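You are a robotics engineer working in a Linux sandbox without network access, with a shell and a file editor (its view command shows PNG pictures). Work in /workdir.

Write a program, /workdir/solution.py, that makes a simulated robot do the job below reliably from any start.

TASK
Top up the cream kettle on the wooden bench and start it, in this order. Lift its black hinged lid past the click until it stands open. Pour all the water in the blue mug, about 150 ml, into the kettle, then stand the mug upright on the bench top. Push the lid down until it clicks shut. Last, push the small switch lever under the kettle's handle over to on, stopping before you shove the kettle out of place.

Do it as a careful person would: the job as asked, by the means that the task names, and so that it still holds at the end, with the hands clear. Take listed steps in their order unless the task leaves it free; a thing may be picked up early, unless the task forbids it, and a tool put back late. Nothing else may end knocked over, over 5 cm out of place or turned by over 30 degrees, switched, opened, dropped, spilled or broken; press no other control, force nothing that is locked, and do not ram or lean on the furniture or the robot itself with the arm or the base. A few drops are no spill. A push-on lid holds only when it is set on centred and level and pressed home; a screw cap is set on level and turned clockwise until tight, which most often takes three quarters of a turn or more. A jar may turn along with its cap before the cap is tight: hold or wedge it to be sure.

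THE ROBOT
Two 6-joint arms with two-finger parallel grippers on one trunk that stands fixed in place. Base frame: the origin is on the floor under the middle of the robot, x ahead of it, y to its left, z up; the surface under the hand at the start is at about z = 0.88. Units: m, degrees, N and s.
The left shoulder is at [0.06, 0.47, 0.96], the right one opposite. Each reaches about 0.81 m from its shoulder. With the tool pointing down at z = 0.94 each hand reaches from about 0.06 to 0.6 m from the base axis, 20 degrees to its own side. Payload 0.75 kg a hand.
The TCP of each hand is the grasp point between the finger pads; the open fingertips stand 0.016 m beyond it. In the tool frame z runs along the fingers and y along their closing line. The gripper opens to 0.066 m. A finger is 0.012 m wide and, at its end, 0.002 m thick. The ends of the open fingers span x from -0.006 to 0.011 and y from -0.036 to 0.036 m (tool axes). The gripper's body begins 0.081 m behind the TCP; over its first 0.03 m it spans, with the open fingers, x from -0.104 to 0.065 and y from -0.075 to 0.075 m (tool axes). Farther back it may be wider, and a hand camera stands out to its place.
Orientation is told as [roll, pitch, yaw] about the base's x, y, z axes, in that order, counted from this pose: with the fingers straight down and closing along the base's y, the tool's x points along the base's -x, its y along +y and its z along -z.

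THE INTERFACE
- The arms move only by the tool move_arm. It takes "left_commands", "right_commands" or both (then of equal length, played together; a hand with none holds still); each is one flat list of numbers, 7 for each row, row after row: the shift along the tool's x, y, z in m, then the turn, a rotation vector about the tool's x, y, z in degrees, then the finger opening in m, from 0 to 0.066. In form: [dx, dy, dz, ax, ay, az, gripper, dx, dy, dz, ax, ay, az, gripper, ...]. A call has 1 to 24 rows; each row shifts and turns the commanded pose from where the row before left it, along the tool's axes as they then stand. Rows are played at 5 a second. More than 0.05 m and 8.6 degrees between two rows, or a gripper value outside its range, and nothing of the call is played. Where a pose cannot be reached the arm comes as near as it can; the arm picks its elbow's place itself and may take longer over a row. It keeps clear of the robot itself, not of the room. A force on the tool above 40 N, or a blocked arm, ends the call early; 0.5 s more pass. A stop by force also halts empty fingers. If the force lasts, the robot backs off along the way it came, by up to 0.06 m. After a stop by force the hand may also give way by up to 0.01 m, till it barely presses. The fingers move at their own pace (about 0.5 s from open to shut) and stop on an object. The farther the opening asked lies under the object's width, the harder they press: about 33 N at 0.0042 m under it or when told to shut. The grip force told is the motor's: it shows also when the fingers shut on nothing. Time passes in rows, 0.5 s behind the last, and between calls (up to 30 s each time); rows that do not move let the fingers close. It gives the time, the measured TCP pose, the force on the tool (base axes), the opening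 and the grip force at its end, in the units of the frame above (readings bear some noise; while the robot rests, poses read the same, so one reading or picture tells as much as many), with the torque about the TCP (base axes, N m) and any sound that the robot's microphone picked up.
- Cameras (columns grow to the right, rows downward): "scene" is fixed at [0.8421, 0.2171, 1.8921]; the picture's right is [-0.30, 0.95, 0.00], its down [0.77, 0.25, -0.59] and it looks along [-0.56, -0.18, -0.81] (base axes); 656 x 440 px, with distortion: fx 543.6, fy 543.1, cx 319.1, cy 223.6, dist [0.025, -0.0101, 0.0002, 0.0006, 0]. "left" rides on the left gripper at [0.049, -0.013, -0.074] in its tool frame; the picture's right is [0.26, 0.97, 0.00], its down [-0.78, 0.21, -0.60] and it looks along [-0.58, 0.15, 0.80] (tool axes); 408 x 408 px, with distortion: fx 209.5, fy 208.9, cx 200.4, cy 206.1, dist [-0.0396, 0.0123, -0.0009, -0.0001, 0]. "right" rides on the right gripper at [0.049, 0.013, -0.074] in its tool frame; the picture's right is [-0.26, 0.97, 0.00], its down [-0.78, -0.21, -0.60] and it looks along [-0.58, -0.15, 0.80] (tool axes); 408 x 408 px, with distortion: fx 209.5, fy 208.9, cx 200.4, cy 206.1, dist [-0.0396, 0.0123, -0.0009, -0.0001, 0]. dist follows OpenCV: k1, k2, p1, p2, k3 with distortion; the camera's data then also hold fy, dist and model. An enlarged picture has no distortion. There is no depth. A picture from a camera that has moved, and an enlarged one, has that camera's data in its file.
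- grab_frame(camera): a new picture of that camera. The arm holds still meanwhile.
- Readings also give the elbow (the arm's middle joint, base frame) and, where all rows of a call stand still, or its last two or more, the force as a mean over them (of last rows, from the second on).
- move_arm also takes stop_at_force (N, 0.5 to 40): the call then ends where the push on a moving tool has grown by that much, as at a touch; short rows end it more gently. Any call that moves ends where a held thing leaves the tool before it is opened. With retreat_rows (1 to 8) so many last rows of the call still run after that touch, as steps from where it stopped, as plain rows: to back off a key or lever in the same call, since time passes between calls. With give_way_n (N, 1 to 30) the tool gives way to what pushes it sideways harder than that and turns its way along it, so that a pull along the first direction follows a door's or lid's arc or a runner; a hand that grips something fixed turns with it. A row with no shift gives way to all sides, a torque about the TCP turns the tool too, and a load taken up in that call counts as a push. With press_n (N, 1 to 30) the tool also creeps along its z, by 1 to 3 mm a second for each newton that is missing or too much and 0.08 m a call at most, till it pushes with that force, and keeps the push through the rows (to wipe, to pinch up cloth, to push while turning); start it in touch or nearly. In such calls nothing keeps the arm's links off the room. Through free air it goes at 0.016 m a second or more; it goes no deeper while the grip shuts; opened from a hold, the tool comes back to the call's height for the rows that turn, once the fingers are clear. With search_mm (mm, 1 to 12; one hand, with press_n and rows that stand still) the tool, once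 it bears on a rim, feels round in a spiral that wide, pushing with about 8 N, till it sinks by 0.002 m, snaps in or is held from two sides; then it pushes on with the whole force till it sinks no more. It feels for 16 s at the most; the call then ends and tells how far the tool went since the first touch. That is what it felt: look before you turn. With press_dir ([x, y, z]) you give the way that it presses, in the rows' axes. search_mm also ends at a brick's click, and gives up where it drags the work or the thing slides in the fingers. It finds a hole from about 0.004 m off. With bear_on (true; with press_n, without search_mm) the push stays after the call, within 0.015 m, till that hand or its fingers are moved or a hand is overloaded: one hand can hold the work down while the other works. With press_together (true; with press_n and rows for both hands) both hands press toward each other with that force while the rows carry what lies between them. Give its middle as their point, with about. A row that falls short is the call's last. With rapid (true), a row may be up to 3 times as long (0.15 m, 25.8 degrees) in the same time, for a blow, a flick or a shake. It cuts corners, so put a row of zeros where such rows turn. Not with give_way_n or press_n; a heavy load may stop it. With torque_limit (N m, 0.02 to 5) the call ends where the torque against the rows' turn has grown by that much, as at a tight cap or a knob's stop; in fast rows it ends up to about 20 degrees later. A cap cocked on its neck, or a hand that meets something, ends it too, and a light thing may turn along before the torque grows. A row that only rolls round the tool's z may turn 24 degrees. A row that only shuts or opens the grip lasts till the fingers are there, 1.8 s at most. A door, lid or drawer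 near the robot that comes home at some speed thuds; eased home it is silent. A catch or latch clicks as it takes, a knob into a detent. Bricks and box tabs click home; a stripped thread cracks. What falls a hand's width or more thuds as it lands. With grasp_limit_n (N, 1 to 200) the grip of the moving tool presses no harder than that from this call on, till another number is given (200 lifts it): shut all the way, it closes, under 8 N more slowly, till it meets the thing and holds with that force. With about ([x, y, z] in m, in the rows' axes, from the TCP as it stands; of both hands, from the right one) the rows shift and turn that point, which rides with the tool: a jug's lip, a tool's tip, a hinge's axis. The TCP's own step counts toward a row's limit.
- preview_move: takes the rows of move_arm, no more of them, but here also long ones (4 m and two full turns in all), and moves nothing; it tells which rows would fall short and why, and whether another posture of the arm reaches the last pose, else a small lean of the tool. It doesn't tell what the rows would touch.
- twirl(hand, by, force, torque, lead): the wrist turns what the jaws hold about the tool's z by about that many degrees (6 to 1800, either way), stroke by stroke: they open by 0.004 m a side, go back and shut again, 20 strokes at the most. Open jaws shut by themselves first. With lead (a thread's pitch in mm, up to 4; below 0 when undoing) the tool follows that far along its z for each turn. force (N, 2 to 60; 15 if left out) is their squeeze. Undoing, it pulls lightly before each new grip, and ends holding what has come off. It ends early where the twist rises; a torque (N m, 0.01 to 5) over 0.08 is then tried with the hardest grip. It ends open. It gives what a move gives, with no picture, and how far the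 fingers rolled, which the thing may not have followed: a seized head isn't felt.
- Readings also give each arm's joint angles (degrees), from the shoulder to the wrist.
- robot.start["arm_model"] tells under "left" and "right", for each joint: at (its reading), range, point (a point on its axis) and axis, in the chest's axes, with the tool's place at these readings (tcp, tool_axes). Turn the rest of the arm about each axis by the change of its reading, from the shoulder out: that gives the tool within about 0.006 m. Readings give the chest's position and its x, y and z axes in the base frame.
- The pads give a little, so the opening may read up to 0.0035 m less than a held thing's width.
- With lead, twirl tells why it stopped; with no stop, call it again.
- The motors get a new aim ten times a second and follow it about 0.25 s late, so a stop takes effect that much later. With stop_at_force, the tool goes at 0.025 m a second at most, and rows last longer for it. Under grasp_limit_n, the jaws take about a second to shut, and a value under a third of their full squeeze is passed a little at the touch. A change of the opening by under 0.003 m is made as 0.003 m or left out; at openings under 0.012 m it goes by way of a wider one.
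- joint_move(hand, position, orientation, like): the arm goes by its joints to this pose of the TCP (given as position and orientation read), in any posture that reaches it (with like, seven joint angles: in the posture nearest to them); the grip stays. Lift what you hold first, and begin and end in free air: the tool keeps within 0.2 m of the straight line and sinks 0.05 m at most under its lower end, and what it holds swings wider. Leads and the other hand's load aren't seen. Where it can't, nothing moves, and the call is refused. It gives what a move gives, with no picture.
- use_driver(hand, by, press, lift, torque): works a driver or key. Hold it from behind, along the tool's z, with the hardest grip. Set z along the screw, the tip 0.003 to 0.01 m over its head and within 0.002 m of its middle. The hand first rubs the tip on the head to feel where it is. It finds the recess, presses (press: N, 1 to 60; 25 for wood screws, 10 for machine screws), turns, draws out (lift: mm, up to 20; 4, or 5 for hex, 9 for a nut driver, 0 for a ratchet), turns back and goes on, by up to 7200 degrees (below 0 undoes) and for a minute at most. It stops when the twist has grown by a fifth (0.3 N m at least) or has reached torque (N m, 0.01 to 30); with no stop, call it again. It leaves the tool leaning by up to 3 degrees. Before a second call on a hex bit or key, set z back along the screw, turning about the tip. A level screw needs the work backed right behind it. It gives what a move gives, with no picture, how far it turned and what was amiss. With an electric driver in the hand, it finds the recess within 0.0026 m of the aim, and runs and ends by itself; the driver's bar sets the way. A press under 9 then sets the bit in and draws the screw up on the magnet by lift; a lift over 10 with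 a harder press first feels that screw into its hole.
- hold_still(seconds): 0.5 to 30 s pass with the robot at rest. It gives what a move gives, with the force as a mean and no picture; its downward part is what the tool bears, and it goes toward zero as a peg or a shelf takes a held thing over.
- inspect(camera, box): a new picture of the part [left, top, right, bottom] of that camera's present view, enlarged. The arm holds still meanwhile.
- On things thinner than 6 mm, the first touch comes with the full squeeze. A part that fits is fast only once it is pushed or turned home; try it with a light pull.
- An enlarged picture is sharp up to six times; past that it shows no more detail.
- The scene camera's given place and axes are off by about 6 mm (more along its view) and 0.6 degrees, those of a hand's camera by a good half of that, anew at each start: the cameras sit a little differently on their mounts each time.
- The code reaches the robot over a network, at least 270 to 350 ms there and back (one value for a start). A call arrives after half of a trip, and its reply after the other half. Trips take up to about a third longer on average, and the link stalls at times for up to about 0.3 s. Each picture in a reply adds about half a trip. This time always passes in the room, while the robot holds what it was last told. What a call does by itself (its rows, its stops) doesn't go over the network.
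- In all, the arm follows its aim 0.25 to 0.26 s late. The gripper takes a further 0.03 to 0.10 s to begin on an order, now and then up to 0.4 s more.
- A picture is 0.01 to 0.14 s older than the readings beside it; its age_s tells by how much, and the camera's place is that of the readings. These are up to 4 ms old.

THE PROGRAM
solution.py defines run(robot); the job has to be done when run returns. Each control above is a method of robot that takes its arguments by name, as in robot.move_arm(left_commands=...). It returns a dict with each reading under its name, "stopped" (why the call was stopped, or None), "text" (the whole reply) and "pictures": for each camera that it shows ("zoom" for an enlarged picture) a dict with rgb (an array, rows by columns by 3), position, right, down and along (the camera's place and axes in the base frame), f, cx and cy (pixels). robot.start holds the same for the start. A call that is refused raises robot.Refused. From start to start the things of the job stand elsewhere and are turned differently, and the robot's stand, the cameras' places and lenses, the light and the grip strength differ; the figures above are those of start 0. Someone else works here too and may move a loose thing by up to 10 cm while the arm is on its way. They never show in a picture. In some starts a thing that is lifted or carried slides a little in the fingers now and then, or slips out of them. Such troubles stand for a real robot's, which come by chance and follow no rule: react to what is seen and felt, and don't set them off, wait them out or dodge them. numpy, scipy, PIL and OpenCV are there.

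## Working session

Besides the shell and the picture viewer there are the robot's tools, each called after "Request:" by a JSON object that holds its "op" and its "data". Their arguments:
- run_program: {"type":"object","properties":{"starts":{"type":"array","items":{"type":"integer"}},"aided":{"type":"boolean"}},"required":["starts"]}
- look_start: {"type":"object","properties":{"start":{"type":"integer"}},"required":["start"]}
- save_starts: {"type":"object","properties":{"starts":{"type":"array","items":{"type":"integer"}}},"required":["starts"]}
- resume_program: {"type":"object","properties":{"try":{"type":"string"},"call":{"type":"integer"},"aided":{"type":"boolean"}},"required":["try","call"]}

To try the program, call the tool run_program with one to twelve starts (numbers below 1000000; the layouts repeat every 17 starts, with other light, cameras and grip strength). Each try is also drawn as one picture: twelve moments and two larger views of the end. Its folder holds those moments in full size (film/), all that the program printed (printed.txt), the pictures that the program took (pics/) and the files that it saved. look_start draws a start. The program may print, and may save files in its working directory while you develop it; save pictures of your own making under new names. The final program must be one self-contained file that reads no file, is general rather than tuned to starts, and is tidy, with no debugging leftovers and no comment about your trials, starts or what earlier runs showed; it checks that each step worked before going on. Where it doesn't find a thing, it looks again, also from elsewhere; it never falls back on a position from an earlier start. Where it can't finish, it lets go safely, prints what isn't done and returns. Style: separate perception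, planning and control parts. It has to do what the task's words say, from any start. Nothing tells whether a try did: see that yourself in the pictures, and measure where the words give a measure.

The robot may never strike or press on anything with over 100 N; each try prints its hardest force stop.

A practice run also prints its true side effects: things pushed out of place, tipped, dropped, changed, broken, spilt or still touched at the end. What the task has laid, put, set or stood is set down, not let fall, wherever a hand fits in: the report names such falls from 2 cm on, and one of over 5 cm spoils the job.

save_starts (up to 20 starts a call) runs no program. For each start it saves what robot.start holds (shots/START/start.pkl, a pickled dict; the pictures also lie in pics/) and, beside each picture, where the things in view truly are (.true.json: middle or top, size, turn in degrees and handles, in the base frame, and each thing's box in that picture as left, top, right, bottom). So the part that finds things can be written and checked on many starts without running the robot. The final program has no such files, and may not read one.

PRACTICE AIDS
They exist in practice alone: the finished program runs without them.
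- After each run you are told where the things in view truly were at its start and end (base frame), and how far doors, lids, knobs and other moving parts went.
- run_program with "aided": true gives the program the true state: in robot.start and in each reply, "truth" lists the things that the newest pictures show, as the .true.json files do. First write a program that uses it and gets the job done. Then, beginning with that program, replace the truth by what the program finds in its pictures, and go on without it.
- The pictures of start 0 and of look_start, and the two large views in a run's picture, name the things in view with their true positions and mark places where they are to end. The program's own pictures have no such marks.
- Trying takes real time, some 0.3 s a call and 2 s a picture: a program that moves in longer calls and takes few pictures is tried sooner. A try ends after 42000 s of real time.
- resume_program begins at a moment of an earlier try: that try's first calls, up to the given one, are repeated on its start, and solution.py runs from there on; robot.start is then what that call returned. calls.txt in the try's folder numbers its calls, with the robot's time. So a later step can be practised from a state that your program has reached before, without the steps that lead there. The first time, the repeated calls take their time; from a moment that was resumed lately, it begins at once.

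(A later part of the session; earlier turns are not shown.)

```bash
cd /workdir/dev; cat p0_head.py p1_geometry.py p3_edges.py
```

```text
import itertools
from contextlib import contextmanager, suppress
from functools import partial
from typing import NamedTuple

import cv2
import numpy as np
from numpy.linalg import inv
from scipy.linalg import block_diag
from scipy.ndimage import gaussian_filter1d, map_coordinates, maximum_filter
from scipy.spatial import ConvexHull
from scipy.spatial.transform import Rotation

BENCH_Z = 0.88
# ---------------------------------------------------------------------------
# Geometry helpers. A pose is a 4 x 4 matrix; angles are in degrees.
# ---------------------------------------------------------------------------

X, Y, Z = np.eye(3)
TOOL_DOWN = np.diag([-1.0, 1.0, -1.0])


def unit(v):
    v = np.asarray(v, float)
    return v / np.maximum(np.linalg.norm(v, axis=-1, keepdims=True), 1e-12)


def turn(axis, angle):
    return Rotation.from_rotvec(unit(axis) * np.radians(angle)).as_matrix()


def turn_vector(rotation):
    return Rotation.from_matrix(rotation).as_rotvec(degrees=True)


def turn_by(vector):
    return Rotation.from_rotvec(vector, degrees=True).as_matrix()


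def pose(place=(0.0, 0.0, 0.0), rotation=np.eye(3)):
    matrix = np.eye(4)
    matrix[:3, :3], matrix[:3, 3] = rotation, place
    return matrix


def swing(pivot, rotation):
    """The rigid motion that turns everything about a point."""
    return pose(pivot - rotation @ pivot, rotation)


def carry(motion, points):
    return np.asarray(points) @ motion[:3, :3].T + motion[:3, 3]


def heading(angle):
    return np.array([np.cos(np.radians(angle)), np.sin(np.radians(angle)), 0.0])


def azimuth(vector):
    return np.degrees(np.arctan2(vector[1], vector[0]))


def wrap(angle):
    return (angle + 180.0) % 360.0 - 180.0


def aim(bearing, dip, roll=0.0):
    """Tool axes with the fingers pointing along a bearing, so far below level."""
    return turn(Z, bearing) @ turn(Y, dip - 90.0) @ TOOL_DOWN @ turn(Z, roll)


def step_between(first, second):
    """The turn and the shift, in base axes, that lead from one pose to another."""
    return np.r_[turn_vector(second[:3, :3] @ first[:3, :3].T), second[:3, 3] - first[:3, 3]]


def nudged(at, step):
    return pose(at[:3, 3] + step[3:], turn_by(step[:3]) @ at[:3, :3])


def blend(first, second, share):
    return nudged(first, share * step_between(first, second))


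def apart(first, second):
    """Distance and angle between two poses."""
    step = step_between(first, second)
    return np.linalg.norm(step[3:]), np.linalg.norm(step[:3])


def tilt_of(at):
    return np.degrees(np.arccos(np.clip(at[2, 2], -1, 1)))


def standing(place, yaw):
    """Pose of a thing that stands upright on the bench."""
    return pose([place[0], place[1], BENCH_Z], turn(Z, yaw))


def placed(spot, point, rotation):
    """The pose with these axes that brings a spot of its own frame to a point."""
    return pose(point - rotation @ spot, rotation)


def stepped(poses, length, angle):
    """A path through these poses in short steps, without the first pose."""
    path = []
    for start, end in zip(poses, poses[1:]):
        distance, turned = apart(start, end)
        count = int(max(1, np.ceil(distance / length), np.ceil(turned / angle)))
        path += [blend(start, end, share) for share in np.arange(1, count + 1) / count]
    return path


def rest_of(path, at):
    """A path from that pose on which is nearest to this one."""
    return path[np.argmin([np.hypot(*np.divide(apart(at, other), (0.003, 1.0))) for other in path]):]
# ---------------------------------------------------------------------------
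# Perception: outlines of shapes, and fitting them to pictures.
# ---------------------------------------------------------------------------

DARK, CREAM, BLUE, WHITE = range(4)


class Outline(NamedTuple):
    """Points on a thing's edges, the ways along and out across each, and the colour inside."""
    points: np.ndarray
    along: np.ndarray
    outward: np.ndarray
    colour: np.ndarray

    def only(self, keep):
        return Outline(*(field[keep] for field in self))

    def moved(self, motion):
        back = motion[:3, :3].T
        return Outline(carry(motion, self.points), self.along @ back, self.outward @ back, self.colour)


def joined(*outlines):
    return Outline(*(np.concatenate(fields) for fields in zip(*outlines)))


class Surface:
    """Pairs of neighbouring surface points; the silhouette runs between those that face apart."""

    def __init__(self, grids, colour):
        ends = [np.concatenate(grid, axis=-1) for grid in grids]
        self.first = np.concatenate([part.reshape(-1, 6) for g in ends for part in (g[:-1], g[:, :-1])])
        self.second = np.concatenate([part.reshape(-1, 6) for g in ends for part in (g[1:], g[:, 1:])])
        self.colour = colour

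    def silhouette(self, eye):
        a, b = (((eye - end[:, :3]) * end[:, 3:]).sum(1) for end in (self.first, self.second))
        cross = a * b < 0
        share = (a[cross] / (a[cross] - b[cross]))[:, None]
        found = self.first[cross] + share * (self.second[cross] - self.first[cross])
        points, normals = found[:, :3], unit(found[:, 3:])
        return Outline(points, unit(np.cross(points - eye, normals)), normals,
                       np.full(len(points), self.colour))


def turned_surface(profile, colour, around=72, step=0.006):
    """A solid of revolution from its (radius, height) corners, listed from the bottom up."""
    rows = []
    for start, end in zip(np.array(profile[:-1]), np.array(profile[1:])):
        along = unit(end - start)
        for share in np.linspace(0, 1, int(np.linalg.norm(end - start) / step) + 2):
            rows.append([*(start + share * (end - start)), along[1], -along[0]])
    radius, height, out, up = np.array(rows).T[:, :, None, None]
    spokes = np.array([heading(a) for a in np.linspace(0, 360, around + 1)])
    return Surface([(radius * spokes + height * Z, out * spokes + up * Z)], colour)


def spaced(path, step):
    """Points at even steps along a line of corners."""
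    path = np.array(path, float)
    length = np.r_[0, np.cumsum(np.linalg.norm(np.diff(path, axis=0), axis=1))]
    at = np.linspace(0, length[-1], int(length[-1] / step) + 2)
    return np.stack([np.interp(at, length, column) for column in path.T], axis=1)


def tube_surface(path, radius, colour, step=0.005):
    """A round bar along a path that lies in the x-z plane."""
    line = spaced(path, step)
    side = np.cross(unit(np.gradient(line, axis=0)), Y)
    angle = np.linspace(0, 2 * np.pi, 13)[None, :, None]
    normals = np.cos(angle) * side[:, None] + np.sin(angle) * Y
    return Surface([(line[:, None] + radius * normals, normals)], colour)


def hull_surface(corners, colour, step=0.003):
    """The convex solid with these corners."""
    hull = ConvexHull(corners)
    grids = []
    for face, neighbours in enumerate(hull.neighbors):
        for other in neighbours[neighbours > face]:
            normals = hull.equations[[face, other], :3]
            if normals[0] @ normals[1] < 0.9999:
                edge = np.intersect1d(hull.simplices[face], hull.simplices[other])
                line = spaced(hull.points[edge], step)
                line = (line[:-1] + line[1:]) / 2
                grids.append((np.stack([line, line], 1), np.broadcast_to(normals, (len(line), 2, 3))))
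    return Surface(grids, colour)


def box_corners(low, high):
    return np.array(list(itertools.product(*zip(low, high))))


def box_points(low, high, step=0.015):
    axes = [np.linspace(a, b, int((b - a) / step) + 2) for a, b in zip(low, high)]
    return np.stack(np.meshgrid(*axes), axis=-1).reshape(-1, 3)


def ring(radius, height, colour, around=72):
    """A level circle with the colour inside it."""
    out = np.array([heading(a) for a in np.arange(0, 360, 360 / around)])
    return Outline(radius * out + height * Z, np.cross(Z, out), out, np.full(around, colour))


def near_side(circle, eye):
    return (unit((eye - circle.points) * [1, 1, 0]) * circle.outward).sum(1) > 0.15


def seam(radius, height, colour, eye, around=72):
    """The near side of a circle round a turned body, with the colour below it."""
    circle = ring(radius, height, colour, around)
    return circle._replace(outward=np.tile(Z, (around, 1))).only(near_side(circle, eye))


def unhidden(outline, eye, profile, reach=0.26):
    """The part of an outline that a turned body with this profile does not hide."""
    steps = np.arange(0.004, reach, 0.004)[None, :, None]
    rays = outline.points[:, None] + steps * unit(eye - outline.points)[:, None]
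    radius, height = np.array(profile).T
    body = np.interp(rays[..., 2], height, radius, left=0, right=0) - 0.0008
    return outline.only(~(np.hypot(rays[..., 0], rays[..., 1]) < body).any(1))


def shrunk(picture, times):
    """A smaller picture, in which the soft edges of near things are sharp."""
    return {**picture, "rgb": cv2.resize(picture["rgb"], None, fx=1 / times, fy=1 / times, interpolation=cv2.INTER_AREA),
            "f": picture["f"] / times, "fy": picture.get("fy", picture["f"]) / times,
            "cx": (picture["cx"] + 0.5) / times - 0.5, "cy": (picture["cy"] + 0.5) / times - 0.5}


class View:
    """A picture, its lens, its camera's pose, and by how many degrees that may be off."""

    def __init__(self, picture, error=0.7):
        self.picture, self.error = picture, error
        self.camera = pose(picture["position"], Rotation.from_matrix(
            np.array([picture[axis] for axis in ("right", "down", "along")]).T).as_matrix())
        rgb = cv2.GaussianBlur(picture["rgb"].astype(np.float32), (0, 0), 0.9)
        total = rgb.sum(2) + 24.0
        self.light = np.log(total / np.percentile(total, 90))
        self.blue = (rgb[..., 2] - rgb[..., 0]) / total
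        self.green = (rgb[..., 1] - rgb[..., 0]) / total
        self.height, self.width = total.shape
        self.free = np.zeros(total.shape, np.float32)
        self.free[3:-3, 3:-3] = 1.0

    @property
    def eye(self):
        return self.camera[:3, 3]

    def pixels(self, points):
        local = (np.asarray(points) - self.eye) @ self.camera[:3, :3]
        depth = np.maximum(local[..., 2], 0.005)
        x, y = np.clip(local[..., 0] / depth, -2, 2), np.clip(local[..., 1] / depth, -2, 2)
        k1, k2, p1, p2, _ = self.picture.get("dist", np.zeros(5))
        r2 = x * x + y * y
        scale = 1 + k1 * r2 + k2 * r2 * r2
        u = x * scale + 2 * p1 * x * y + p2 * (r2 + 2 * x * x)
        v = y * scale + p1 * (r2 + 2 * y * y) + 2 * p2 * x * y
        focal = self.picture["f"]
        return np.stack([focal * u + self.picture["cx"],
                         self.picture.get("fy", focal) * v + self.picture["cy"]], axis=-1)

    def shows(self, points, margin=0):
        column, row = np.moveaxis(self.pixels(points), -1, 0)
        return (((np.asarray(points) - self.eye) @ self.camera[:3, 2] > 0.02) & (column > margin) & (row > margin)
                & (column < self.width - margin) & (row < self.height - margin))

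    @staticmethod
    def sample(layer, pixels):
        flat = pixels.reshape(-1, 2)
        values = map_coordinates(layer, [flat[:, 1], flat[:, 0]], order=1, mode="nearest")
        return values.reshape(pixels.shape[:-1])

    def outside(self, corners, margin):
        """The pixels that lie more than a margin off a convex solid."""
        solid = np.zeros(self.free.shape, np.uint8)
        cv2.fillConvexPoly(solid, cv2.convexHull(np.round(self.pixels(corners)).astype(np.int32)), 1)
        return cv2.dilate(solid, np.ones((2 * margin + 1,) * 2, np.uint8)) == 0

    def cover(self, corners, margin):
        """Leave out of all fits what a convex solid hides."""
        self.free *= self.outside(corners, margin)

    def trace(self, outline):
        """Each outline point's pixel, and the direction across the edge there."""
        here = self.pixels(outline.points)
        across = unit(self.pixels(outline.points + 2e-4 * outline.along) - here)[:, ::-1] * [1, -1]
        outward = self.pixels(outline.points + 2e-4 * outline.outward) - here
        return here, across * np.sign((across * outward).sum(1, keepdims=True))

    def contrast(self, pixels, across, colour, gap=1.3):
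        """From 0 to 1: how much the picture looks like the expected edge at these pixels."""
        inner, outer = pixels - gap * across, pixels + gap * across
        light_in, blue_in = self.sample(self.light, inner), self.sample(self.blue, inner)
        lighter = self.sample(self.light, outer) - light_in
        bluer = self.sample(self.blue, outer) - blue_in
        dark = lighter / 0.5 * np.clip((-0.15 - light_in) / 0.4, 0, 1)
        cream = np.hypot(lighter / 0.4, bluer / 0.07) * np.clip((light_in + 1.1) / 0.4, 0, 1) - 0.1
        blue = (lighter / 1.0 - bluer / 0.16) * np.clip((blue_in + 0.14) / 0.08, 0, 1)
        white = -lighter / 0.35 * np.clip((blue_in + 0.14) / 0.06, 0, 1) * np.clip((light_in + 0.9) / 0.4, 0, 1)
        strength = np.maximum(np.choose(colour, [dark, cream, blue, white]), 0)
        return strength / (0.6 + strength) * self.sample(self.free, pixels)

    def agreement(self, outline, slack=1.5):
        """The contrast at each outline point, or up to slack pixels beside it."""
        here, across = self.trace(outline)
        offsets = np.linspace(-slack, slack, 3)[None, :, None]
        return self.contrast(here[:, None] + offsets * across[:, None], across[:, None],
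                             outline.colour[:, None]).max(1)

    def match(self, outline, slack=1.5):
        """Mean contrast along the part of an outline that is in view."""
        return self.agreement(outline, slack).sum() / (self.sample(self.free, self.pixels(outline.points)).sum() + 5.0)


class Fit(NamedTuple):
    """A shape's pose, the share and number of its edge points that agree, and the pose's covariance."""
    pose: np.ndarray
    support: float
    count: int
    doubt: np.ndarray


def seen_outline(view, shape, at):
    return shape(carry(inv(at), view.eye)).moved(at)


def nearest_edges(view, outline, reach):
    """Offset in pixels to the likeliest edge across each outline point, and its contrast."""
    here, across = view.trace(outline)
    offsets = np.arange(-reach - 1.0, reach + 1.01, 0.5)
    profile = view.contrast(here[:, None] + offsets[None, :, None] * across[:, None],
                            across[:, None], outline.colour[:, None])
    before, middle, after = profile[:, :-2], profile[:, 1:-1], profile[:, 2:]
    peaks = np.where((middle >= before) & (middle > after), middle, 0.0)
    best = (peaks * np.exp(-0.5 * (offsets[1:-1] / reach) ** 2)).argmax(1)
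    rows = np.arange(len(best))
    low, top, high = before[rows, best], middle[rows, best], after[rows, best]
    fine = np.clip(0.25 * (high - low) / np.maximum(2 * top - low - high, 1e-6), -0.25, 0.25)
    return here, across, offsets[best + 1] + fine, peaks[rows, best] * view.sample(view.free, here)


def refine(view, shape, start, expected, pivot, spread, reaches=(9, 6, 4, 3, 2, 2)):
    """Move a shape onto the picture's edges; spread says how far from expected it may well be."""
    spread = np.array(spread, float)

    def motion(steps):
        return pose(steps[3:] * spread[3:]) @ swing(pivot, turn_by(steps[:3] * spread[:3]))

    offset = start @ inv(expected)
    steps = np.r_[turn_vector(offset[:3, :3]), carry(offset, pivot) - pivot] / spread
    for reach in reaches:
        at = motion(steps) @ expected
        outline = seen_outline(view, shape, at)
        here, across, gap, strength = nearest_edges(view, outline, reach)
        points = carry(inv(motion(steps)), outline.points)
        slope = np.stack([((view.pixels(carry(motion(steps + 0.01 * one), points)) - here) * across).sum(1)
                          for one in np.eye(6)], axis=1) / 0.01
        change = np.zeros(6)
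        for scale in (reach, reach / 2, reach / 3, reach / 3):
            weight = 0.25 * strength ** 2 / (1 + ((gap - slope @ change) / scale) ** 2) ** 2
            evidence = slope.T @ (weight[:, None] * slope)
            change = np.linalg.solve(evidence + np.eye(6), slope.T @ (weight * gap) - steps)
        steps = steps + change
    at = motion(steps) @ expected
    here, _, gap, strength = nearest_edges(view, seen_outline(view, shape, at), 2)
    agree = int(((strength > 0.2) & (np.abs(gap) < 1.5)).sum())
    return Fit(at, agree / max(view.sample(view.free, here).sum(), 1.0), agree,
               inv(evidence + 0.1 * np.eye(6)) * np.outer(spread, spread))


def shifted_guesses(view, shape, expected, radius, count):
    """Poses at which the shape, slid across the picture by up to radius pixels, matches best."""
    outline = seen_outline(view, shape, expected)
    outline = outline.only(view.shows(outline.points, margin=-radius))
    if len(outline.points) < 10:
        return []
    outline = outline.only(slice(None, None, max(1, len(outline.points) // 160)))
    here, across = view.trace(outline)
    steps = np.arange(-radius, radius + 1, 3.0)
    shifts = np.stack(np.meshgrid(steps, steps), axis=-1)
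    score = view.contrast(here + shifts[:, :, None], across, outline.colour, gap=3.0).sum(2)
    peaks = np.argwhere(score == maximum_filter(score, size=5))
    middle = outline.points.mean(0)
    sideways = np.linalg.svd((middle - view.eye)[None])[2][1:]
    slope = (view.pixels(middle + 1e-3 * sideways) - view.pixels(middle)) / 1e-3
    guesses = []
    for row, column in sorted(peaks, key=lambda peak: -score[tuple(peak)])[:count]:
        target = middle + np.linalg.solve(slope.T, shifts[row, column]) @ sideways
        bend = np.cross(unit(middle - view.eye), unit(target - view.eye))
        guesses.append(swing(view.eye, turn_by(np.degrees(bend))) @ expected)
    return guesses


def fit_shape(view, shape, expected, pivot, spread, radius):
    """The best of several fits that begin round the expected pose."""
    starts = [expected] + shifted_guesses(view, shape, expected, radius, 3)
    return max((refine(view, shape, start, expected, pivot, spread) for start in starts),
               key=lambda fit: fit.count)
```

```bash
cd /workdir/dev; cat p4_shapes.py
```

```text
# ---------------------------------------------------------------------------
# Perception: the shapes of the things. Each has its origin on the bench under
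# its axis, z up and x toward its handle.
# ---------------------------------------------------------------------------

KETTLE_WALL = [(0.0778, 0.0316), (0.0745, 0.08), (0.0676, 0.14), (0.0591, 0.2086)]
KETTLE_BASE = [(0.0865, 0.0), (0.0885, 0.0), (0.0885, 0.022), (0.0865, 0.022)]
KETTLE_PROFILE = KETTLE_BASE[1:3] + [(0.0778, 0.0221)] + KETTLE_WALL + [(0.0591, 0.212)]
KETTLE_RIM_HEIGHT = 0.212
KETTLE_SPOUT = [(-0.04, 0.043, 0.212), (-0.08, 0.0, 0.212), (-0.04, -0.043, 0.212)]
KETTLE_HANDLE = [(x, 0.0, z) for x, z in (
    (0.0798, 0.0535), (0.101, 0.0583), (0.1134, 0.063), (0.122, 0.0705), (0.1267, 0.0809),
    (0.1276, 0.0941), (0.1224, 0.1674), (0.1196, 0.1801), (0.1134, 0.189), (0.1039, 0.1941),
    (0.0909, 0.1953), (0.0631, 0.1939))]
LID_PROFILE = [(0.057, 0.2113), (0.059, 0.2133), (0.059, 0.2153), (0.055, 0.2173),
               (0.04, 0.2209), (0.02, 0.223), (0.002, 0.2237)]
LID_FRONT = -0.040
LID_HINGE = np.array([0.062, 0.0, 0.215])
LID_OPEN = 82.0
KNOB = np.array([-0.013, 0.0, 0.238])
KNOB_PROFILE = [(0.0058, 0.2247), (0.0058, 0.2306), (0.0096, 0.2336), (0.0116, 0.2366),
                (0.0116, 0.2393), (0.0086, 0.2418), (0.001, 0.2423)]
SWITCH_BEARING = -60.0
SWITCH_PIVOT = np.array([0.0726, 0.0, 0.038])
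SWITCH_PADDLE = box_corners((0.0978, -0.0111, 0.034), (0.1247, 0.0111, 0.042))
SWITCH_SPOT = np.array([0.116, 0.0, 0.042])
SWITCH_ON = 14.0

MUG_PROFILE = [(0.0357, 0.0013), (0.0368, 0.0041), (0.039, 0.093), (0.038, 0.0945)]
MUG_HEIGHT = 0.095
MUG_RADIUS = 0.039
MUG_RIM_RADIUS = 0.0375
MUG_HANDLE = [(0.039 + 0.0315 * np.cos(a), 0.0, 0.052 + 0.029 * np.sin(a))
              for a in np.radians(np.linspace(-80, 80, 12))]

PRESS_FRAME = [((-0.10, -0.06, 0.0), (0.16, 0.06, 0.015)), ((0.10, -0.02, 0.015), (0.145, 0.02, 0.21)),
               ((-0.02, -0.02, 0.14), (0.10, 0.02, 0.18))]
PRESS_STEEL = [((-0.033, -0.033, 0.015), (0.033, 0.033, 0.03)), ((-0.028, -0.028, 0.10), (0.028, 0.028, 0.125)),
               ((-0.01, -0.01, 0.125), (0.01, 0.01, 0.23)), ((0.021, -0.055, 0.406), (0.049, 0.055, 0.434))]
PRESS_LEVER = [(0.13, 0.0, 0.21), (0.035, 0.0, 0.42)]

# The gripper, in the tool's frame.
PAD = np.array([0.004, 0.0, 0.008])
TIP_EDGE = np.array([0.009, 0.0, 0.016])
FINGER = np.array([(x, y, z) for z, xs, ys in ((0.016, (-0.0004, 0.0091), (0.0, 0.0019)),
                                               (-0.045, (-0.0219, 0.0216), (0.0058, 0.0279)))
                   for x in xs for y in ys])
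FINGER_ROOT = np.array([(x, y, z) for x, z in ((-0.029, -0.066), (0.03, -0.05), (0.032, -0.056), (0.029, -0.066))
                        for y in (0.0075, 0.031)])

SURFACES = {
    "base": turned_surface(KETTLE_BASE, DARK),
    "wall": turned_surface(KETTLE_WALL, CREAM),
    "handle": tube_surface(KETTLE_HANDLE, 0.0112, DARK),
    "lid": turned_surface([(0.002, 0.2112)] + LID_PROFILE, DARK, step=1.0),
    "knob": turned_surface(KNOB_PROFILE, DARK, around=24),
    "paddle": hull_surface(SWITCH_PADDLE, DARK),
    "mug": turned_surface([(0.0337, 0.0013)] + MUG_PROFILE, BLUE, step=0.004),
    "mug handle": tube_surface(MUG_HANDLE, 0.0062, BLUE, step=0.003),
}


def part_outline(name, placing, eye):
    return SURFACES[name].silhouette(carry(inv(placing), eye)).moved(placing)


def lid_placing(angle):
    return swing(LID_HINGE, turn(Y, angle))


def switch_placing(angle):
    return pose(rotation=turn(Z, SWITCH_BEARING)) @ swing(SWITCH_PIVOT, turn(Y, angle))


def lid_outline(angle, eye):
    placing = lid_placing(angle)
    disc = SURFACES["lid"].silhouette(carry(inv(placing), eye))
    disc = disc.only(disc.points[:, 0] > LID_FRONT).moved(placing)
    return joined(disc, part_outline("knob", placing @ pose(KNOB * X), eye))


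def switch_outline(angle, eye):
    return unhidden(part_outline("paddle", switch_placing(angle), eye), eye, KETTLE_PROFILE)


def kettle_outline(eye, lid=None, switch=None):
    """The kettle's edges; lid or switch is None where its angle isn't known."""
    wall = SURFACES["wall"].silhouette(eye)
    top = seam(*KETTLE_WALL[-1], CREAM, eye)
    parts = [SURFACES["base"].silhouette(eye), SURFACES["handle"].silhouette(eye),
             seam(*KETTLE_WALL[0], DARK, eye), top.only(top.points[:, 0] > -0.025),
             wall.only((wall.points[:, 0] > -0.03) | (wall.points[:, 2] < 0.17))]
    if lid is not None:
        parts.append(lid_outline(lid, eye))
    if switch is not None:
        parts.append(switch_outline(switch, eye))
    return unhidden(joined(*parts), eye, KETTLE_PROFILE)


def kettle_body_outline(eye):
    """The edges that are the same however the kettle is turned."""
    parts = [SURFACES[name].silhouette(eye) for name in ("base", "wall")]
    seams = [seam(*KETTLE_WALL[0], DARK, eye), seam(*KETTLE_WALL[-1], CREAM, eye)]
    return unhidden(joined(*parts, *seams), eye, KETTLE_PROFILE)


def mug_outline(eye):
    return joined(SURFACES["mug"].silhouette(eye), ring(MUG_RIM_RADIUS, MUG_HEIGHT, WHITE))


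def held_mug_outline(eye):
    """The mug's edges from close by, where the blue wall shows below the near rim."""
    rim = ring(MUG_RIM_RADIUS, MUG_HEIGHT, WHITE)
    return joined(SURFACES["mug"].silhouette(eye), seam(MUG_RIM_RADIUS, MUG_HEIGHT, BLUE, eye, around=108),
                  rim.only(~near_side(rim, eye) & (eye[2] > MUG_HEIGHT + 0.003)))


def finger_corners(corners, opening):
    return [(corners + Y * opening / 2) * [1, side, 1] for side in (1, -1)]


def fingers_outline(eye, opening=0.066):
    edges = joined(*(hull_surface(finger, DARK).silhouette(eye) for finger in finger_corners(FINGER, opening)))
    return edges.only(edges.points[:, 2] > -0.03)
```

```bash
cd /workdir/dev; cat p5_find.py
```

```text
# ---------------------------------------------------------------------------
# Perception: finding the things, and telling the state they are in.
# ---------------------------------------------------------------------------

WORK_AREA = np.array([[0.2, -0.6], [0.8, 0.3]])


def likely_places(view, shape, count):
    """Places on the bench where a round standing shape matches the picture best."""
    cell, fine = 0.1, 14
    steps = (np.arange(fine) + 0.5) * cell / fine - cell / 2
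    shifts = np.stack([*np.meshgrid(steps, steps, indexing="ij"), np.zeros((fine, fine))], axis=-1)
    xs, ys = (np.arange(low + cell / 2, high, cell) for low, high in WORK_AREA.T)
    score = np.zeros((len(xs), fine, len(ys), fine))
    for (i, x), (j, y) in itertools.product(enumerate(xs), enumerate(ys)):
        outline = seen_outline(view, shape, standing((x, y), 0))
        if view.shows(outline.points, margin=-40).any():
            outline = outline.only(slice(None, None, max(1, len(outline.points) // 90)))
            pixels = view.pixels(outline.points + shifts[:, :, None])
            score[i, :, j] = view.contrast(pixels, view.trace(outline)[1], outline.colour, gap=2.5).mean(2)
    score = score.reshape(len(xs) * fine, -1)
    peaks = sorted(np.argwhere(score == maximum_filter(score, size=7)), key=lambda peak: -score[tuple(peak)])
    return [WORK_AREA[0] + (peak + 0.5) * cell / fine for peak in peaks[:count]]


def upright(at):
    return standing(at[:2, 3], azimuth(at[:, 0]))


def standing_spread(view):
    """How far a thing on the bench may seem tilted, turned, shifted and raised in a view."""
    return [view.error, view.error, 6.0, 0.015, 0.015, min(0.009 * view.error, 0.015)]


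def find_kettle(view):
    """The kettle's pose, or None; the view's camera is set right by it."""
    spread, fits = standing_spread(view), []
    for place in likely_places(view, kettle_body_outline, 3):
        rough = standing(place, 0)
        body = refine(view, kettle_body_outline, rough, rough, rough[:3, 3], spread).pose
        turned = [body @ pose(rotation=turn(Z, yaw)) for yaw in range(0, 360, 6)]
        at = max(turned, key=lambda at: view.agreement(seen_outline(view, kettle_outline, at), slack=3.0).sum())
        fits.append(refine(view, kettle_outline, at, upright(at), at[:3, 3], spread))
    fit = max(fits, key=lambda fit: fit.count)
    if fit.support < 0.35 or fit.count < 60:
        return None
    kettle = upright(fit.pose)
    view.camera = kettle @ inv(fit.pose) @ view.camera
    return kettle


def hide_kettle(view, kettle):
    view.cover(carry(kettle, np.concatenate([ring(*corner, DARK, 24).points for corner in KETTLE_WALL])), 1)


def lid_angle(view, kettle):
    """Open where the lid's dark disc shows above the rim, else zero."""
    outline = seen_outline(view, partial(lid_outline, LID_OPEN), kettle)
    raised = outline.only(outline.points[:, 2] > BENCH_Z + KNOB[2] + 0.02)
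    return LID_OPEN if view.match(raised, slack=3.0) > 0.25 else 0.0


def lamp_glows(view, kettle):
    """True where the dark paddle of the switch shows its bright lamp."""
    face = carry(kettle @ switch_placing(SWITCH_ON), box_points((0.104, -0.006, 0.042), (0.119, 0.006, 0.042), 0.001))
    light = view.sample(view.light, view.pixels(face))
    return light.max() > -0.35 and light.max() - np.median(light) > 0.6


def find_mug(view):
    """The upright mug's pose but for its handle, or None."""
    places = [standing(place, 0) for place in likely_places(view, mug_outline, 3)]
    fits = [refine(view, mug_outline, at, at, at[:3, 3], standing_spread(view)) for at in places]
    fit = max(fits, key=lambda fit: fit.count)
    return fit.pose if fit.support > 0.5 and fit.count > 40 else None


def fit_held_mug(view, held):
    """The pose of the mug in the tool's frame. It swivels between the pads more readily than it slides."""
    starts = [swing(PAD, turn(Y, swivel)) @ held for swivel in range(-24, 25, 8)]
    return max((refine(view, held_mug_outline, start, held, PAD, [5, 10, 5, 0.004, 0.002, 0.004]) for start in starts),
               key=lambda fit: fit.count)


def handle_scores(view, mug):
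    """For each whole degree of bearing: how well the blue beside the mug's body suits a handle there."""
    body = carry(mug, np.concatenate([ring(*corner, BLUE, 36).points for corner in MUG_PROFILE]))
    bar = np.concatenate([spaced(MUG_HANDLE, 0.003) + side * Y for side in (-0.003, 0.0, 0.003)])
    turns = [mug @ pose(rotation=turn(Z, bearing - azimuth(mug[:, 0]))) for bearing in range(360)]
    pixels = view.pixels(np.array([carry(at, bar) for at in turns]))
    blue = np.clip((view.sample(view.blue, pixels) + 0.04) / 0.08, -1, 1)
    return gaussian_filter1d((blue * view.sample(view.free * view.outside(body, 1), pixels)).mean(1), 3, mode="wrap")


def find_press(view):
    """The pose of the red badge press, or None."""
    red = np.clip((-view.green - 0.2) / 0.08, 0, 1) * view.free
    frame = np.concatenate([box_points(*box) for box in PRESS_FRAME])[::3]
    low, high = np.array(PRESS_FRAME[0]) + [[-0.012, -0.012, 0.007], [0.012, 0.012, -0.008]]
    border = spaced(box_corners(low, high)[[0, 2, 6, 4, 0]], 0.01)
    places = np.stack(np.meshgrid(*(np.arange(*span, 0.006) for span in WORK_AREA.T), [BENCH_Z]), -1).reshape(-1, 1, 3)
    inside, outside = (view.sample(red, view.pixels(points + places)).mean(1) for points in (frame, border))
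    scores = inside - outside
    return standing(places[scores.argmax(), 0], 0) if scores.max() > 0.1 else None


class Bench:
    """Where the things are, as the cameras last showed them."""

    def __init__(self):
        self.kettle = self.mug = self.press = None
        self.lid = 0.0
        self.handle = np.zeros(360)

    def note_mug(self, view, seen):
        """Take the mug's place from a view, and its handle's bearing from all views since it last moved."""
        moved = self.mug is None or apart(self.mug, seen)[0] > 0.025
        self.handle = (0.1 if moved else 0.7) * self.handle + handle_scores(view, seen)
        self.mug = placed(MUG_HEIGHT * Z, carry(seen, MUG_HEIGHT * Z), turn(Z, self.handle.argmax()))
```

```bash
cd /workdir/dev; cat p6_arm.py p6b_plan.py
```

```text
# ---------------------------------------------------------------------------
# Planning: the arm's kinematics.
# ---------------------------------------------------------------------------

class Arm:
    """Waist, shoulder, elbow and a wrist of roll, bend and spin, with the elbow up."""

    def __init__(self, start, side):
        model = start["arm_model"][side]
        points = np.array(model["point"]) + start["chest position"]
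        self.shoulder = points[1]
        self.upper = np.linalg.norm(points[3] - points[1])
        self.fore = np.linalg.norm(points[5] - points[3])
        self.hand = np.linalg.norm(np.array(model["tcp"]) + start["chest position"] - points[5])

    def bearing(self, point):
        return azimuth(point - self.shoulder)

    def wrist(self, read):
        return read[:3, 3] - self.hand * read[:3, 2]

    def stretch(self, read):
        """The share of the arm's full length that a pose takes."""
        return np.linalg.norm(self.wrist(read) - self.shoulder) / (self.upper + self.fore)

    def angles(self, read):
        out = self.wrist(read) - self.shoulder
        length = min(np.linalg.norm(out), self.upper + self.fore - 1e-6)
        at_shoulder, at_wrist = (np.degrees(np.arccos((a * a + length ** 2 - b * b) / (2 * a * length)))
                                 for a, b in ((self.upper, self.fore), (self.fore, self.upper)))
        lean = np.degrees(np.arctan2(np.hypot(*out[:2]), out[2]))
        forearm = turn(Z, azimuth(out)) @ turn(Y, lean + at_wrist)
        local = forearm.T @ read[:3, :3]
        return np.array([azimuth(out), lean - at_shoulder, at_shoulder + at_wrist,
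                         azimuth(local[:, 2]), np.degrees(np.arccos(np.clip(local[2, 2], -1, 1))),
                         np.degrees(np.arctan2(local[2, 1], -local[2, 0]))])

    def joints(self, angles):
        """The places of elbow and wrist, and the tool's pose."""
        waist, shoulder, elbow, roll, bend, spin = angles
        upper = turn(Z, waist) @ turn(Y, shoulder)
        forearm = upper @ turn(Y, elbow)
        axes = forearm @ turn(Z, roll) @ turn(Y, bend) @ turn(Z, spin)
        elbow_place = self.shoulder + self.upper * upper[:, 2]
        wrist_place = elbow_place + self.fore * forearm[:, 2]
        return elbow_place, wrist_place, pose(wrist_place + self.hand * axes[:, 2], axes)

    def forearm(self, angles):
        """The forearm's pose at the wrist, from the first three joints."""
        _, wrist, straight = self.joints([*angles, 0.0, 0.0, 0.0])
        return pose(wrist, straight[:3, :3])

    def trail(self, angles, way):
        """How far weight and friction leave the first three joints off their command."""
        out = np.hypot(*(self.forearm(angles)[:2, 3] - self.shoulder[:2])) - 0.35
        return np.array([0.0, 0.84 + 4.4 * out, 0.3]) - way * [0.15, 0.92 + 2.1 * out, 0.38]

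    def give(self, read, force):
        """How far the first three joints, and the wrist as a whole, spring under a force at the tool."""
        angles = self.angles(read)
        elbow, wrist, _ = self.joints(angles)
        about_shoulder, about_elbow, about_wrist = np.cross(read[:3, 3] - [self.shoulder, elbow, wrist], force)
        hinge = heading(angles[0] + 90.0)
        return np.array([about_shoulder[2] / 1.5, about_shoulder @ hinge / 2.4, about_elbow @ hinge / 2.7]), about_wrist / 1.5


class CalibratedArm(Arm):
    """An arm that learns from sightings how its tool's true pose differs from the read one.

    A Kalman filter holds the joints' offsets, a shift of the shoulder, a misplacement of
    the tool, and the rest of the error at the last sighting.
    """

    JOINTS, SHOULDER, TOOL, REST = slice(0, 6), slice(6, 9), slice(9, 15), slice(15, 21)
    SPREAD = np.r_[[1.5] * 3, [3.0] * 3, 0.01, 0.01, 0.004, [0.5] * 3, [0.003] * 3, [0.8] * 3, [0.003] * 3]

    def __init__(self, start, side):
        super().__init__(start, side)
        self.errors, self.doubt = np.zeros(len(self.SPREAD)), np.diag(self.SPREAD ** 2)

    def with_errors(self, read, errors):
        tool = self.joints(self.angles(read) + errors[self.JOINTS])[2] @ nudged(np.eye(4), errors[self.TOOL])
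        return nudged(pose(errors[self.SHOULDER]) @ tool, errors[self.REST])

    def as_true(self, read):
        return self.with_errors(read, self.errors)

    def as_read(self, tool):
        tool = pose(-self.errors[self.SHOULDER]) @ nudged(tool, -self.errors[self.REST])
        angles = self.angles(tool @ inv(nudged(np.eye(4), self.errors[self.TOOL])))
        return self.joints(angles - self.errors[self.JOINTS])[2]

    def slope(self, read):
        """How the true pose changes with each of the errors."""
        tool = self.as_true(read)
        return np.stack([step_between(tool, self.with_errors(read, self.errors + change)) / change.sum()
                         for change in np.diag(0.01 * self.SPREAD)], axis=1)

    def spread(self, read):
        """How far the tool may well be turned and shifted from where it is taken to be."""
        slope = self.slope(read)
        return np.sqrt(np.diag(slope @ self.doubt @ slope.T))

    def note_sighting(self, read, tool, doubt):
        self.errors[self.REST] = 0.0
        slope = self.slope(read)
        gain = self.doubt @ slope.T @ inv(slope @ self.doubt @ slope.T + doubt)
        self.errors = self.errors + gain @ step_between(self.as_true(read), tool)
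        lasting = (self.doubt - gain @ slope @ self.doubt)[:self.REST.start, :self.REST.start]
        self.doubt = block_diag(lasting, self.doubt[self.REST, self.REST])
# ---------------------------------------------------------------------------
# Planning: room round the hand, and routes through it.
# ---------------------------------------------------------------------------

WIDE = 0.066
HAND_BOXES = [((-0.037, -0.075, -0.111), (0.037, 0.075, -0.078)),
              ((0.037, -0.024, -0.095), (0.065, 0.024, -0.072)),
              ((-0.104, -0.025, -0.135), (-0.037, 0.025, -0.081)),
              ((-0.025, -0.03, -0.23), (0.025, 0.03, -0.111))]
FINGER_BOXES = [((-0.03, -0.031, -0.078), (0.03, 0.031, -0.04)),
                ((-0.018, -0.022, -0.04), (0.02, 0.022, -0.012)),
                ((-0.008, -0.012, -0.012), (0.014, 0.012, 0.016))]
MUG_HANDLE_BOX = ((0.039, -0.007, 0.017), (0.077, 0.007, 0.087))
FOREARM_RADIUS = 0.03
# Machines stand on the bench to the left of this y, with housings of this height at their near side.
HOUSING_EDGE, HOUSING_TOP = 0.22, BENCH_Z + 0.14


def thinned(*clouds, cell=0.01):
    points = np.concatenate(clouds)
    return points[np.unique(np.round(points / cell), axis=0, return_index=True)[1]]


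def surface_points(*surfaces):
    return thinned(*(surface.first[:, :3] for surface in surfaces))


KETTLE_POINTS = thinned(surface_points(SURFACES["base"], SURFACES["wall"], SURFACES["handle"]),
                        ring(0.059, KETTLE_RIM_HEIGHT, DARK).points, spaced(KETTLE_SPOUT, 0.008))
LID_POINTS = thinned(surface_points(turned_surface(LID_PROFILE, DARK)), surface_points(SURFACES["knob"]) + KNOB * X)
MUG_POINTS = surface_points(SURFACES["mug"], SURFACES["mug handle"])
PRESS_POINTS = np.concatenate([box_points(*box) for box in PRESS_FRAME + PRESS_STEEL]
                              + [surface_points(tube_surface(PRESS_LEVER, 0.012, DARK))])


def obstacles(bench, with_mug=True):
    """Points on everything that a hand has to keep clear of."""
    things = [(bench.press, PRESS_POINTS), (bench.mug if with_mug else None, MUG_POINTS), (bench.kettle, KETTLE_POINTS),
              (bench.kettle, carry(lid_placing(bench.lid), LID_POINTS))]
    return np.concatenate([np.zeros((1, 3))] + [carry(at, points) for at, points in things if at is not None])


def box_gap(points, low, high):
    return np.sqrt((np.maximum(np.maximum(low - points, points - high), 0) ** 2).sum(1).min())


def mug_gap(mug, points):
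    local = carry(inv(mug), points)
    beside = np.hypot(local[:, 0], local[:, 1]) - MUG_RADIUS
    beyond = np.abs(local[:, 2] - MUG_HEIGHT / 2) - MUG_HEIGHT / 2
    return min(np.hypot(np.maximum(beside, 0), np.maximum(beyond, 0)).min(), box_gap(local, *MUG_HANDLE_BOX))


def clearance(arm, tool, points, opening=WIDE, held=None):
    """The least distance from forearm, hand and held mug to these points, or from the hand to the bench."""
    fingers = [(low - Y * opening / 2, high + Y * opening / 2) for low, high in FINGER_BOXES]
    local = carry(inv(tool), points)
    gaps = [box_gap(local, *box) for box in HAND_BOXES + fingers]
    elbow, wrist, _ = arm.joints(arm.angles(tool))
    share = np.clip((points - elbow) @ (wrist - elbow) / arm.fore ** 2, 0, 1)
    gaps.append(np.linalg.norm(points - elbow - share[:, None] * (wrist - elbow), axis=1).min() - FOREARM_RADIUS)
    gaps.append(carry(tool, np.concatenate([box_corners(*box) for box in HAND_BOXES]))[:, 2].min() - BENCH_Z)
    return min(gaps if held is None else gaps + [mug_gap(tool @ held, points)])


def strain(arm, tool):
    """Zero for an easy posture, and above one near the ends of the arm's range or with a low forearm."""
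    read = arm.as_read(tool)
    angles = arm.angles(read)
    _, _, elbow_angle, roll, bend, spin = angles
    forearm = np.linspace(*arm.joints(angles)[:2], 30)
    headroom = forearm[forearm[:, 1] > HOUSING_EDGE, 2].min(initial=2.0) - FOREARM_RADIUS - HOUSING_TOP
    return max((arm.stretch(read) - 0.85) / 0.11, (elbow_angle - 125) / 30, (abs(roll) - 110) / 50,
               (bend - 90) / 30, (25 - bend) / 18, (abs(spin) - 125) / 40, tightness(headroom, 0.03))


def tightness(gap, ample):
    """Zero with ample room, and above one where less than a third of it is left."""
    return max(0.0, 1.5 * (1 - gap / ample))


def cost(*burdens):
    return sum(burden ** 2 + 20 * max(burden - 1, 0) for burden in burdens)


def plan_route(arm, start, goal, points, opening=WIDE, held=None):
    """Poses that lead to a goal: straight where there is room, else higher up or nearer the shoulder."""
    ample = min(0.045, *(clearance(arm, end, points, opening, held) + 0.004 for end in (start, goal)))
    usual = max(strain(arm, start), strain(arm, goal), 0.5)

    def rating(route):
        path = stepped([start, *route], 0.025, 10.0)
        length = sum(apart(*pair)[0] for pair in zip([start] + route, route))
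        return cost(tightness(min(clearance(arm, tool, points, opening, held) for tool in path), ample),
                    max(max(strain(arm, tool) for tool in path) - usual, 0.0) * 2) + 0.5 * length

    straight = rating([goal])
    if straight < 0.5 * apart(start, goal)[0] + 0.1:
        return [goal]
    routes = []
    for shares, lift, inward in itertools.product(((0.0, 1.0), (0.0,), (0.5,), (1.0,)), (0.0, 0.05, 0.11), (0.0, 0.07)):
        vias = [blend(start, goal, share) for share in shares]
        top = max(start[2, 3], goal[2, 3]) + lift
        routes.append([pose((top - via[2, 3]) * Z - inward * heading(arm.bearing(via[:3, 3]))) @ via for via in vias] + [goal])
    return min(routes + [[goal]], key=rating)


# ---------------------------------------------------------------------------
# Planning: the poses of each step.
# ---------------------------------------------------------------------------

MOUTH = np.array([-0.008, 0.0, KETTLE_RIM_HEIGHT])
# The mug's tilt; how far its lip is short of the kettle's mouth, and beside it toward the robot;
# and the swerve that keeps the hand off the lid.
POUR_STAGES = [(24, 0.06, 0.06, 0), (42, 0.025, 0.03, 0), (52, 0.022, 0.013, 5), (62, 0.02, 0.007, 10),
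               (74, 0.018, 0.003, 15), (88, 0.015, 0.0, 17), (110, 0.012, 0.0, 17)]


def lookout(arm, mount, target, distance, dip):
    """The pose from which the hand's camera sees a point between the open fingers."""
    eye = mount[:3, 3]
    return placed(eye + distance * unit(TIP_EDGE - eye), target, aim(arm.bearing(target), dip))


def rim_hold(arm, kettle, above=0.0, back=0.0):
    """Shut fingers lying across the rim, in front of the lid."""
    spot = carry(kettle, [-0.049, -0.001, KETTLE_RIM_HEIGHT])
    bearing = arm.bearing(spot) + np.clip(wrap(azimuth(kettle[:, 0]) - 52 - arm.bearing(spot)), -12, 12)
    return placed(TIP_EDGE, spot + above * Z - back * heading(bearing), aim(bearing, 27))


def knob_hold(arm, kettle, angle):
    """Pads on the knob of a lid at this angle; on its way it only pivots between them."""
    level = aim(arm.bearing(carry(kettle, KNOB)), 20)
    lid = kettle @ lid_placing(min(angle, LID_OPEN - 2))
    closing = lid[:3, :3] @ kettle[:3, :3].T @ level[:, 1]
    along = unit(level[:, 2] - closing * (closing @ level[:, 2]))
    return placed(PAD, carry(lid, KNOB), np.c_[np.cross(closing, along), closing, along])


def wall_pinch(mug, bearing, dip):
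    """Pads on the mug's wall, on its right side as seen along the bearing."""
    depth = np.interp(dip, [35, 60], [0.016, 0.024])
    chord = depth / np.tan(np.radians(dip - 11.6)) + 0.0095 * np.sin(np.radians(dip))
    edge = (mug[:3, 3] + (MUG_RIM_RADIUS - 0.002) * heading(bearing - 90) + (MUG_HEIGHT - depth) * Z
            + (chord / 2 - 0.0095 * np.sin(np.radians(dip)) - 0.0035) * heading(bearing))
    return placed(TIP_EDGE, edge, aim(bearing, dip))


def lip_spot(lip_angle):
    return MUG_RIM_RADIUS * heading(lip_angle) + MUG_HEIGHT * Z


def pour_path(kettle, held, lip_angle, direction):
    """Tool poses that tip a held mug over the kettle, with its lip as low as is safe."""
    top = carry(kettle, KETTLE_POINTS[KETTLE_POINTS[:, 2] > 0.17])
    path = []
    for tilt, short, beside, swerve in POUR_STAGES:
        bearing = direction + swerve
        lip = carry(kettle, MOUTH) + turn(Z, bearing) @ [-short, beside, 0.028]
        mug = placed(lip_spot(lip_angle), lip, turn(heading(bearing + 90), tilt) @ turn(Z, bearing - lip_angle))
        while mug_gap(mug, top) < 0.018 or box_gap(carry(held @ inv(mug), top), *HAND_BOXES[0]) < 0.022:
            mug = pose(0.003 * Z) @ mug
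        path.append(mug @ inv(held))
    return path


class Pouring(NamedTuple):
    """The side of the mug's rim to pour over, the bearing to pour along, and the tool's poses."""
    cost: float
    lip_angle: float
    direction: float
    path: list


def rate_pouring(arm, kettle, points, held, lip_angle, direction):
    path = pour_path(kettle, held, lip_angle, direction)
    drop = carry(inv(kettle) @ path[2] @ held, lip_spot(lip_angle))[2] - KETTLE_RIM_HEIGHT
    aside = wrap(lip_angle - azimuth(-inv(held)[:3, 3]))
    room = min(clearance(arm, tool, points, 0.01) for tool in path)
    return Pouring(cost(max(strain(arm, tool) for tool in path), abs(aside) / 55,
                        max(drop - 0.04, 0) / 0.05, tightness(room, 0.035)), lip_angle, direction, path)


def plan_pouring(arm, kettle, points, held):
    opposite, across = azimuth(-inv(held)[:3, 3]), arm.bearing(kettle[:3, 3]) + 90
    return min(rate_pouring(arm, kettle, points, held, opposite + aside, across + swerve + aside / 2)
               for aside, swerve in itertools.product(range(-40, 41, 20), range(-30, 21, 10)))


def adapt_pouring(arm, kettle, points, held, plan):
    """A plan near the present one that suits the way the mug now sits in the fingers."""
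    plans = [rate_pouring(arm, kettle, points, held, plan.lip_angle + aside, plan.direction + swerve)
             for aside, swerve in itertools.product((-10, 0, 10), (-12, -6, 0, 6, 12))]
    return min(plans, key=lambda new: new.cost + np.hypot(new.lip_angle - plan.lip_angle, new.direction - plan.direction) / 60)


class Pinch(NamedTuple):
    cost: float
    bearing: float
    dip: float


def rate_pinch(arm, mug, points, swerve, dip):
    bearing = arm.bearing(mug[:3, 3]) + swerve
    handle = wrap(azimuth(mug[:, 0]) - bearing + 90)
    tools = [pose(height * Z) @ wall_pinch(mug, bearing, dip) for height in (0.0, 0.06)]
    room = min(clearance(arm, tool, points, 0.035) for tool in tools)
    return Pinch(cost(max(strain(arm, tool) for tool in tools), tightness(room, 0.045), abs(swerve) / 120, (54 - dip) / 40,
                      max(0.0, 62 - abs(handle + 12)) / 17, max(0.0, abs(handle) - 110) / 70), bearing, dip)


def plan_pinch(arm, mug, kettle, points):
    """The grip on the mug that is clear of its handle and of all else, and pours best even if it swivels a little."""
    def with_pouring(pinch):
        held = swing(PAD, turn(Y, -8)) @ inv(wall_pinch(mug, pinch.bearing, pinch.dip)) @ mug
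        return pinch.cost + plan_pouring(arm, kettle, points, held).cost

    shortlist = [pinch for dip in (38, 46, 54)
                 for pinch in sorted(rate_pinch(arm, mug, points, swerve, dip) for swerve in range(-80, 61, 10))[:3]]
    return min(shortlist, key=with_pouring)


def switch_touch(kettle, rotation, above):
    """The lower fingertip of the open hand on the switch's paddle."""
    tips = np.concatenate(finger_corners(FINGER[FINGER[:, 2] > 0], WIDE))
    return placed(tips[(tips @ rotation[2]).argmin()], carry(kettle @ switch_placing(0), SWITCH_SPOT + above * Z), rotation)


def plan_switch(arm, kettle, points):
    """Tool axes with which the hand, on its side, comes down past the kettle's handle onto the switch."""
    def rating(rotation):
        tools = [switch_touch(kettle, rotation, above) for above in (-0.011, 0.02)]
        room = min(clearance(arm, tool, points) for tool in tools + switch_approach(arm, kettle, rotation)[-1:])
        return cost(max(strain(arm, tool) for tool in tools), tightness(room, 0.018))

    bearing = arm.bearing(carry(kettle @ switch_placing(0), SWITCH_SPOT))
    return min((aim(bearing + swerve, dip, roll) for swerve, dip, roll
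                in itertools.product(range(-45, -8, 3), range(24, 43, 3), (-85, -95, -105, -115))), key=rating)


def switch_approach(arm, kettle, rotation):
    """Poses that lead round the handle to the switch: drawn back, and swung left and up about the shoulder."""
    over = switch_touch(kettle, rotation, 0.012)
    hinge = heading(arm.bearing(over[:3, 3]) - 90)
    return [swing(arm.shoulder, turn(Z, left) @ turn(hinge, up)) @ over @ pose(-back * Z)
            for back, left, up in ((0.16, 0.0, 6.0), (0.04, 3.0, 4.5), (0.0, 1.5, 2.0))]
```

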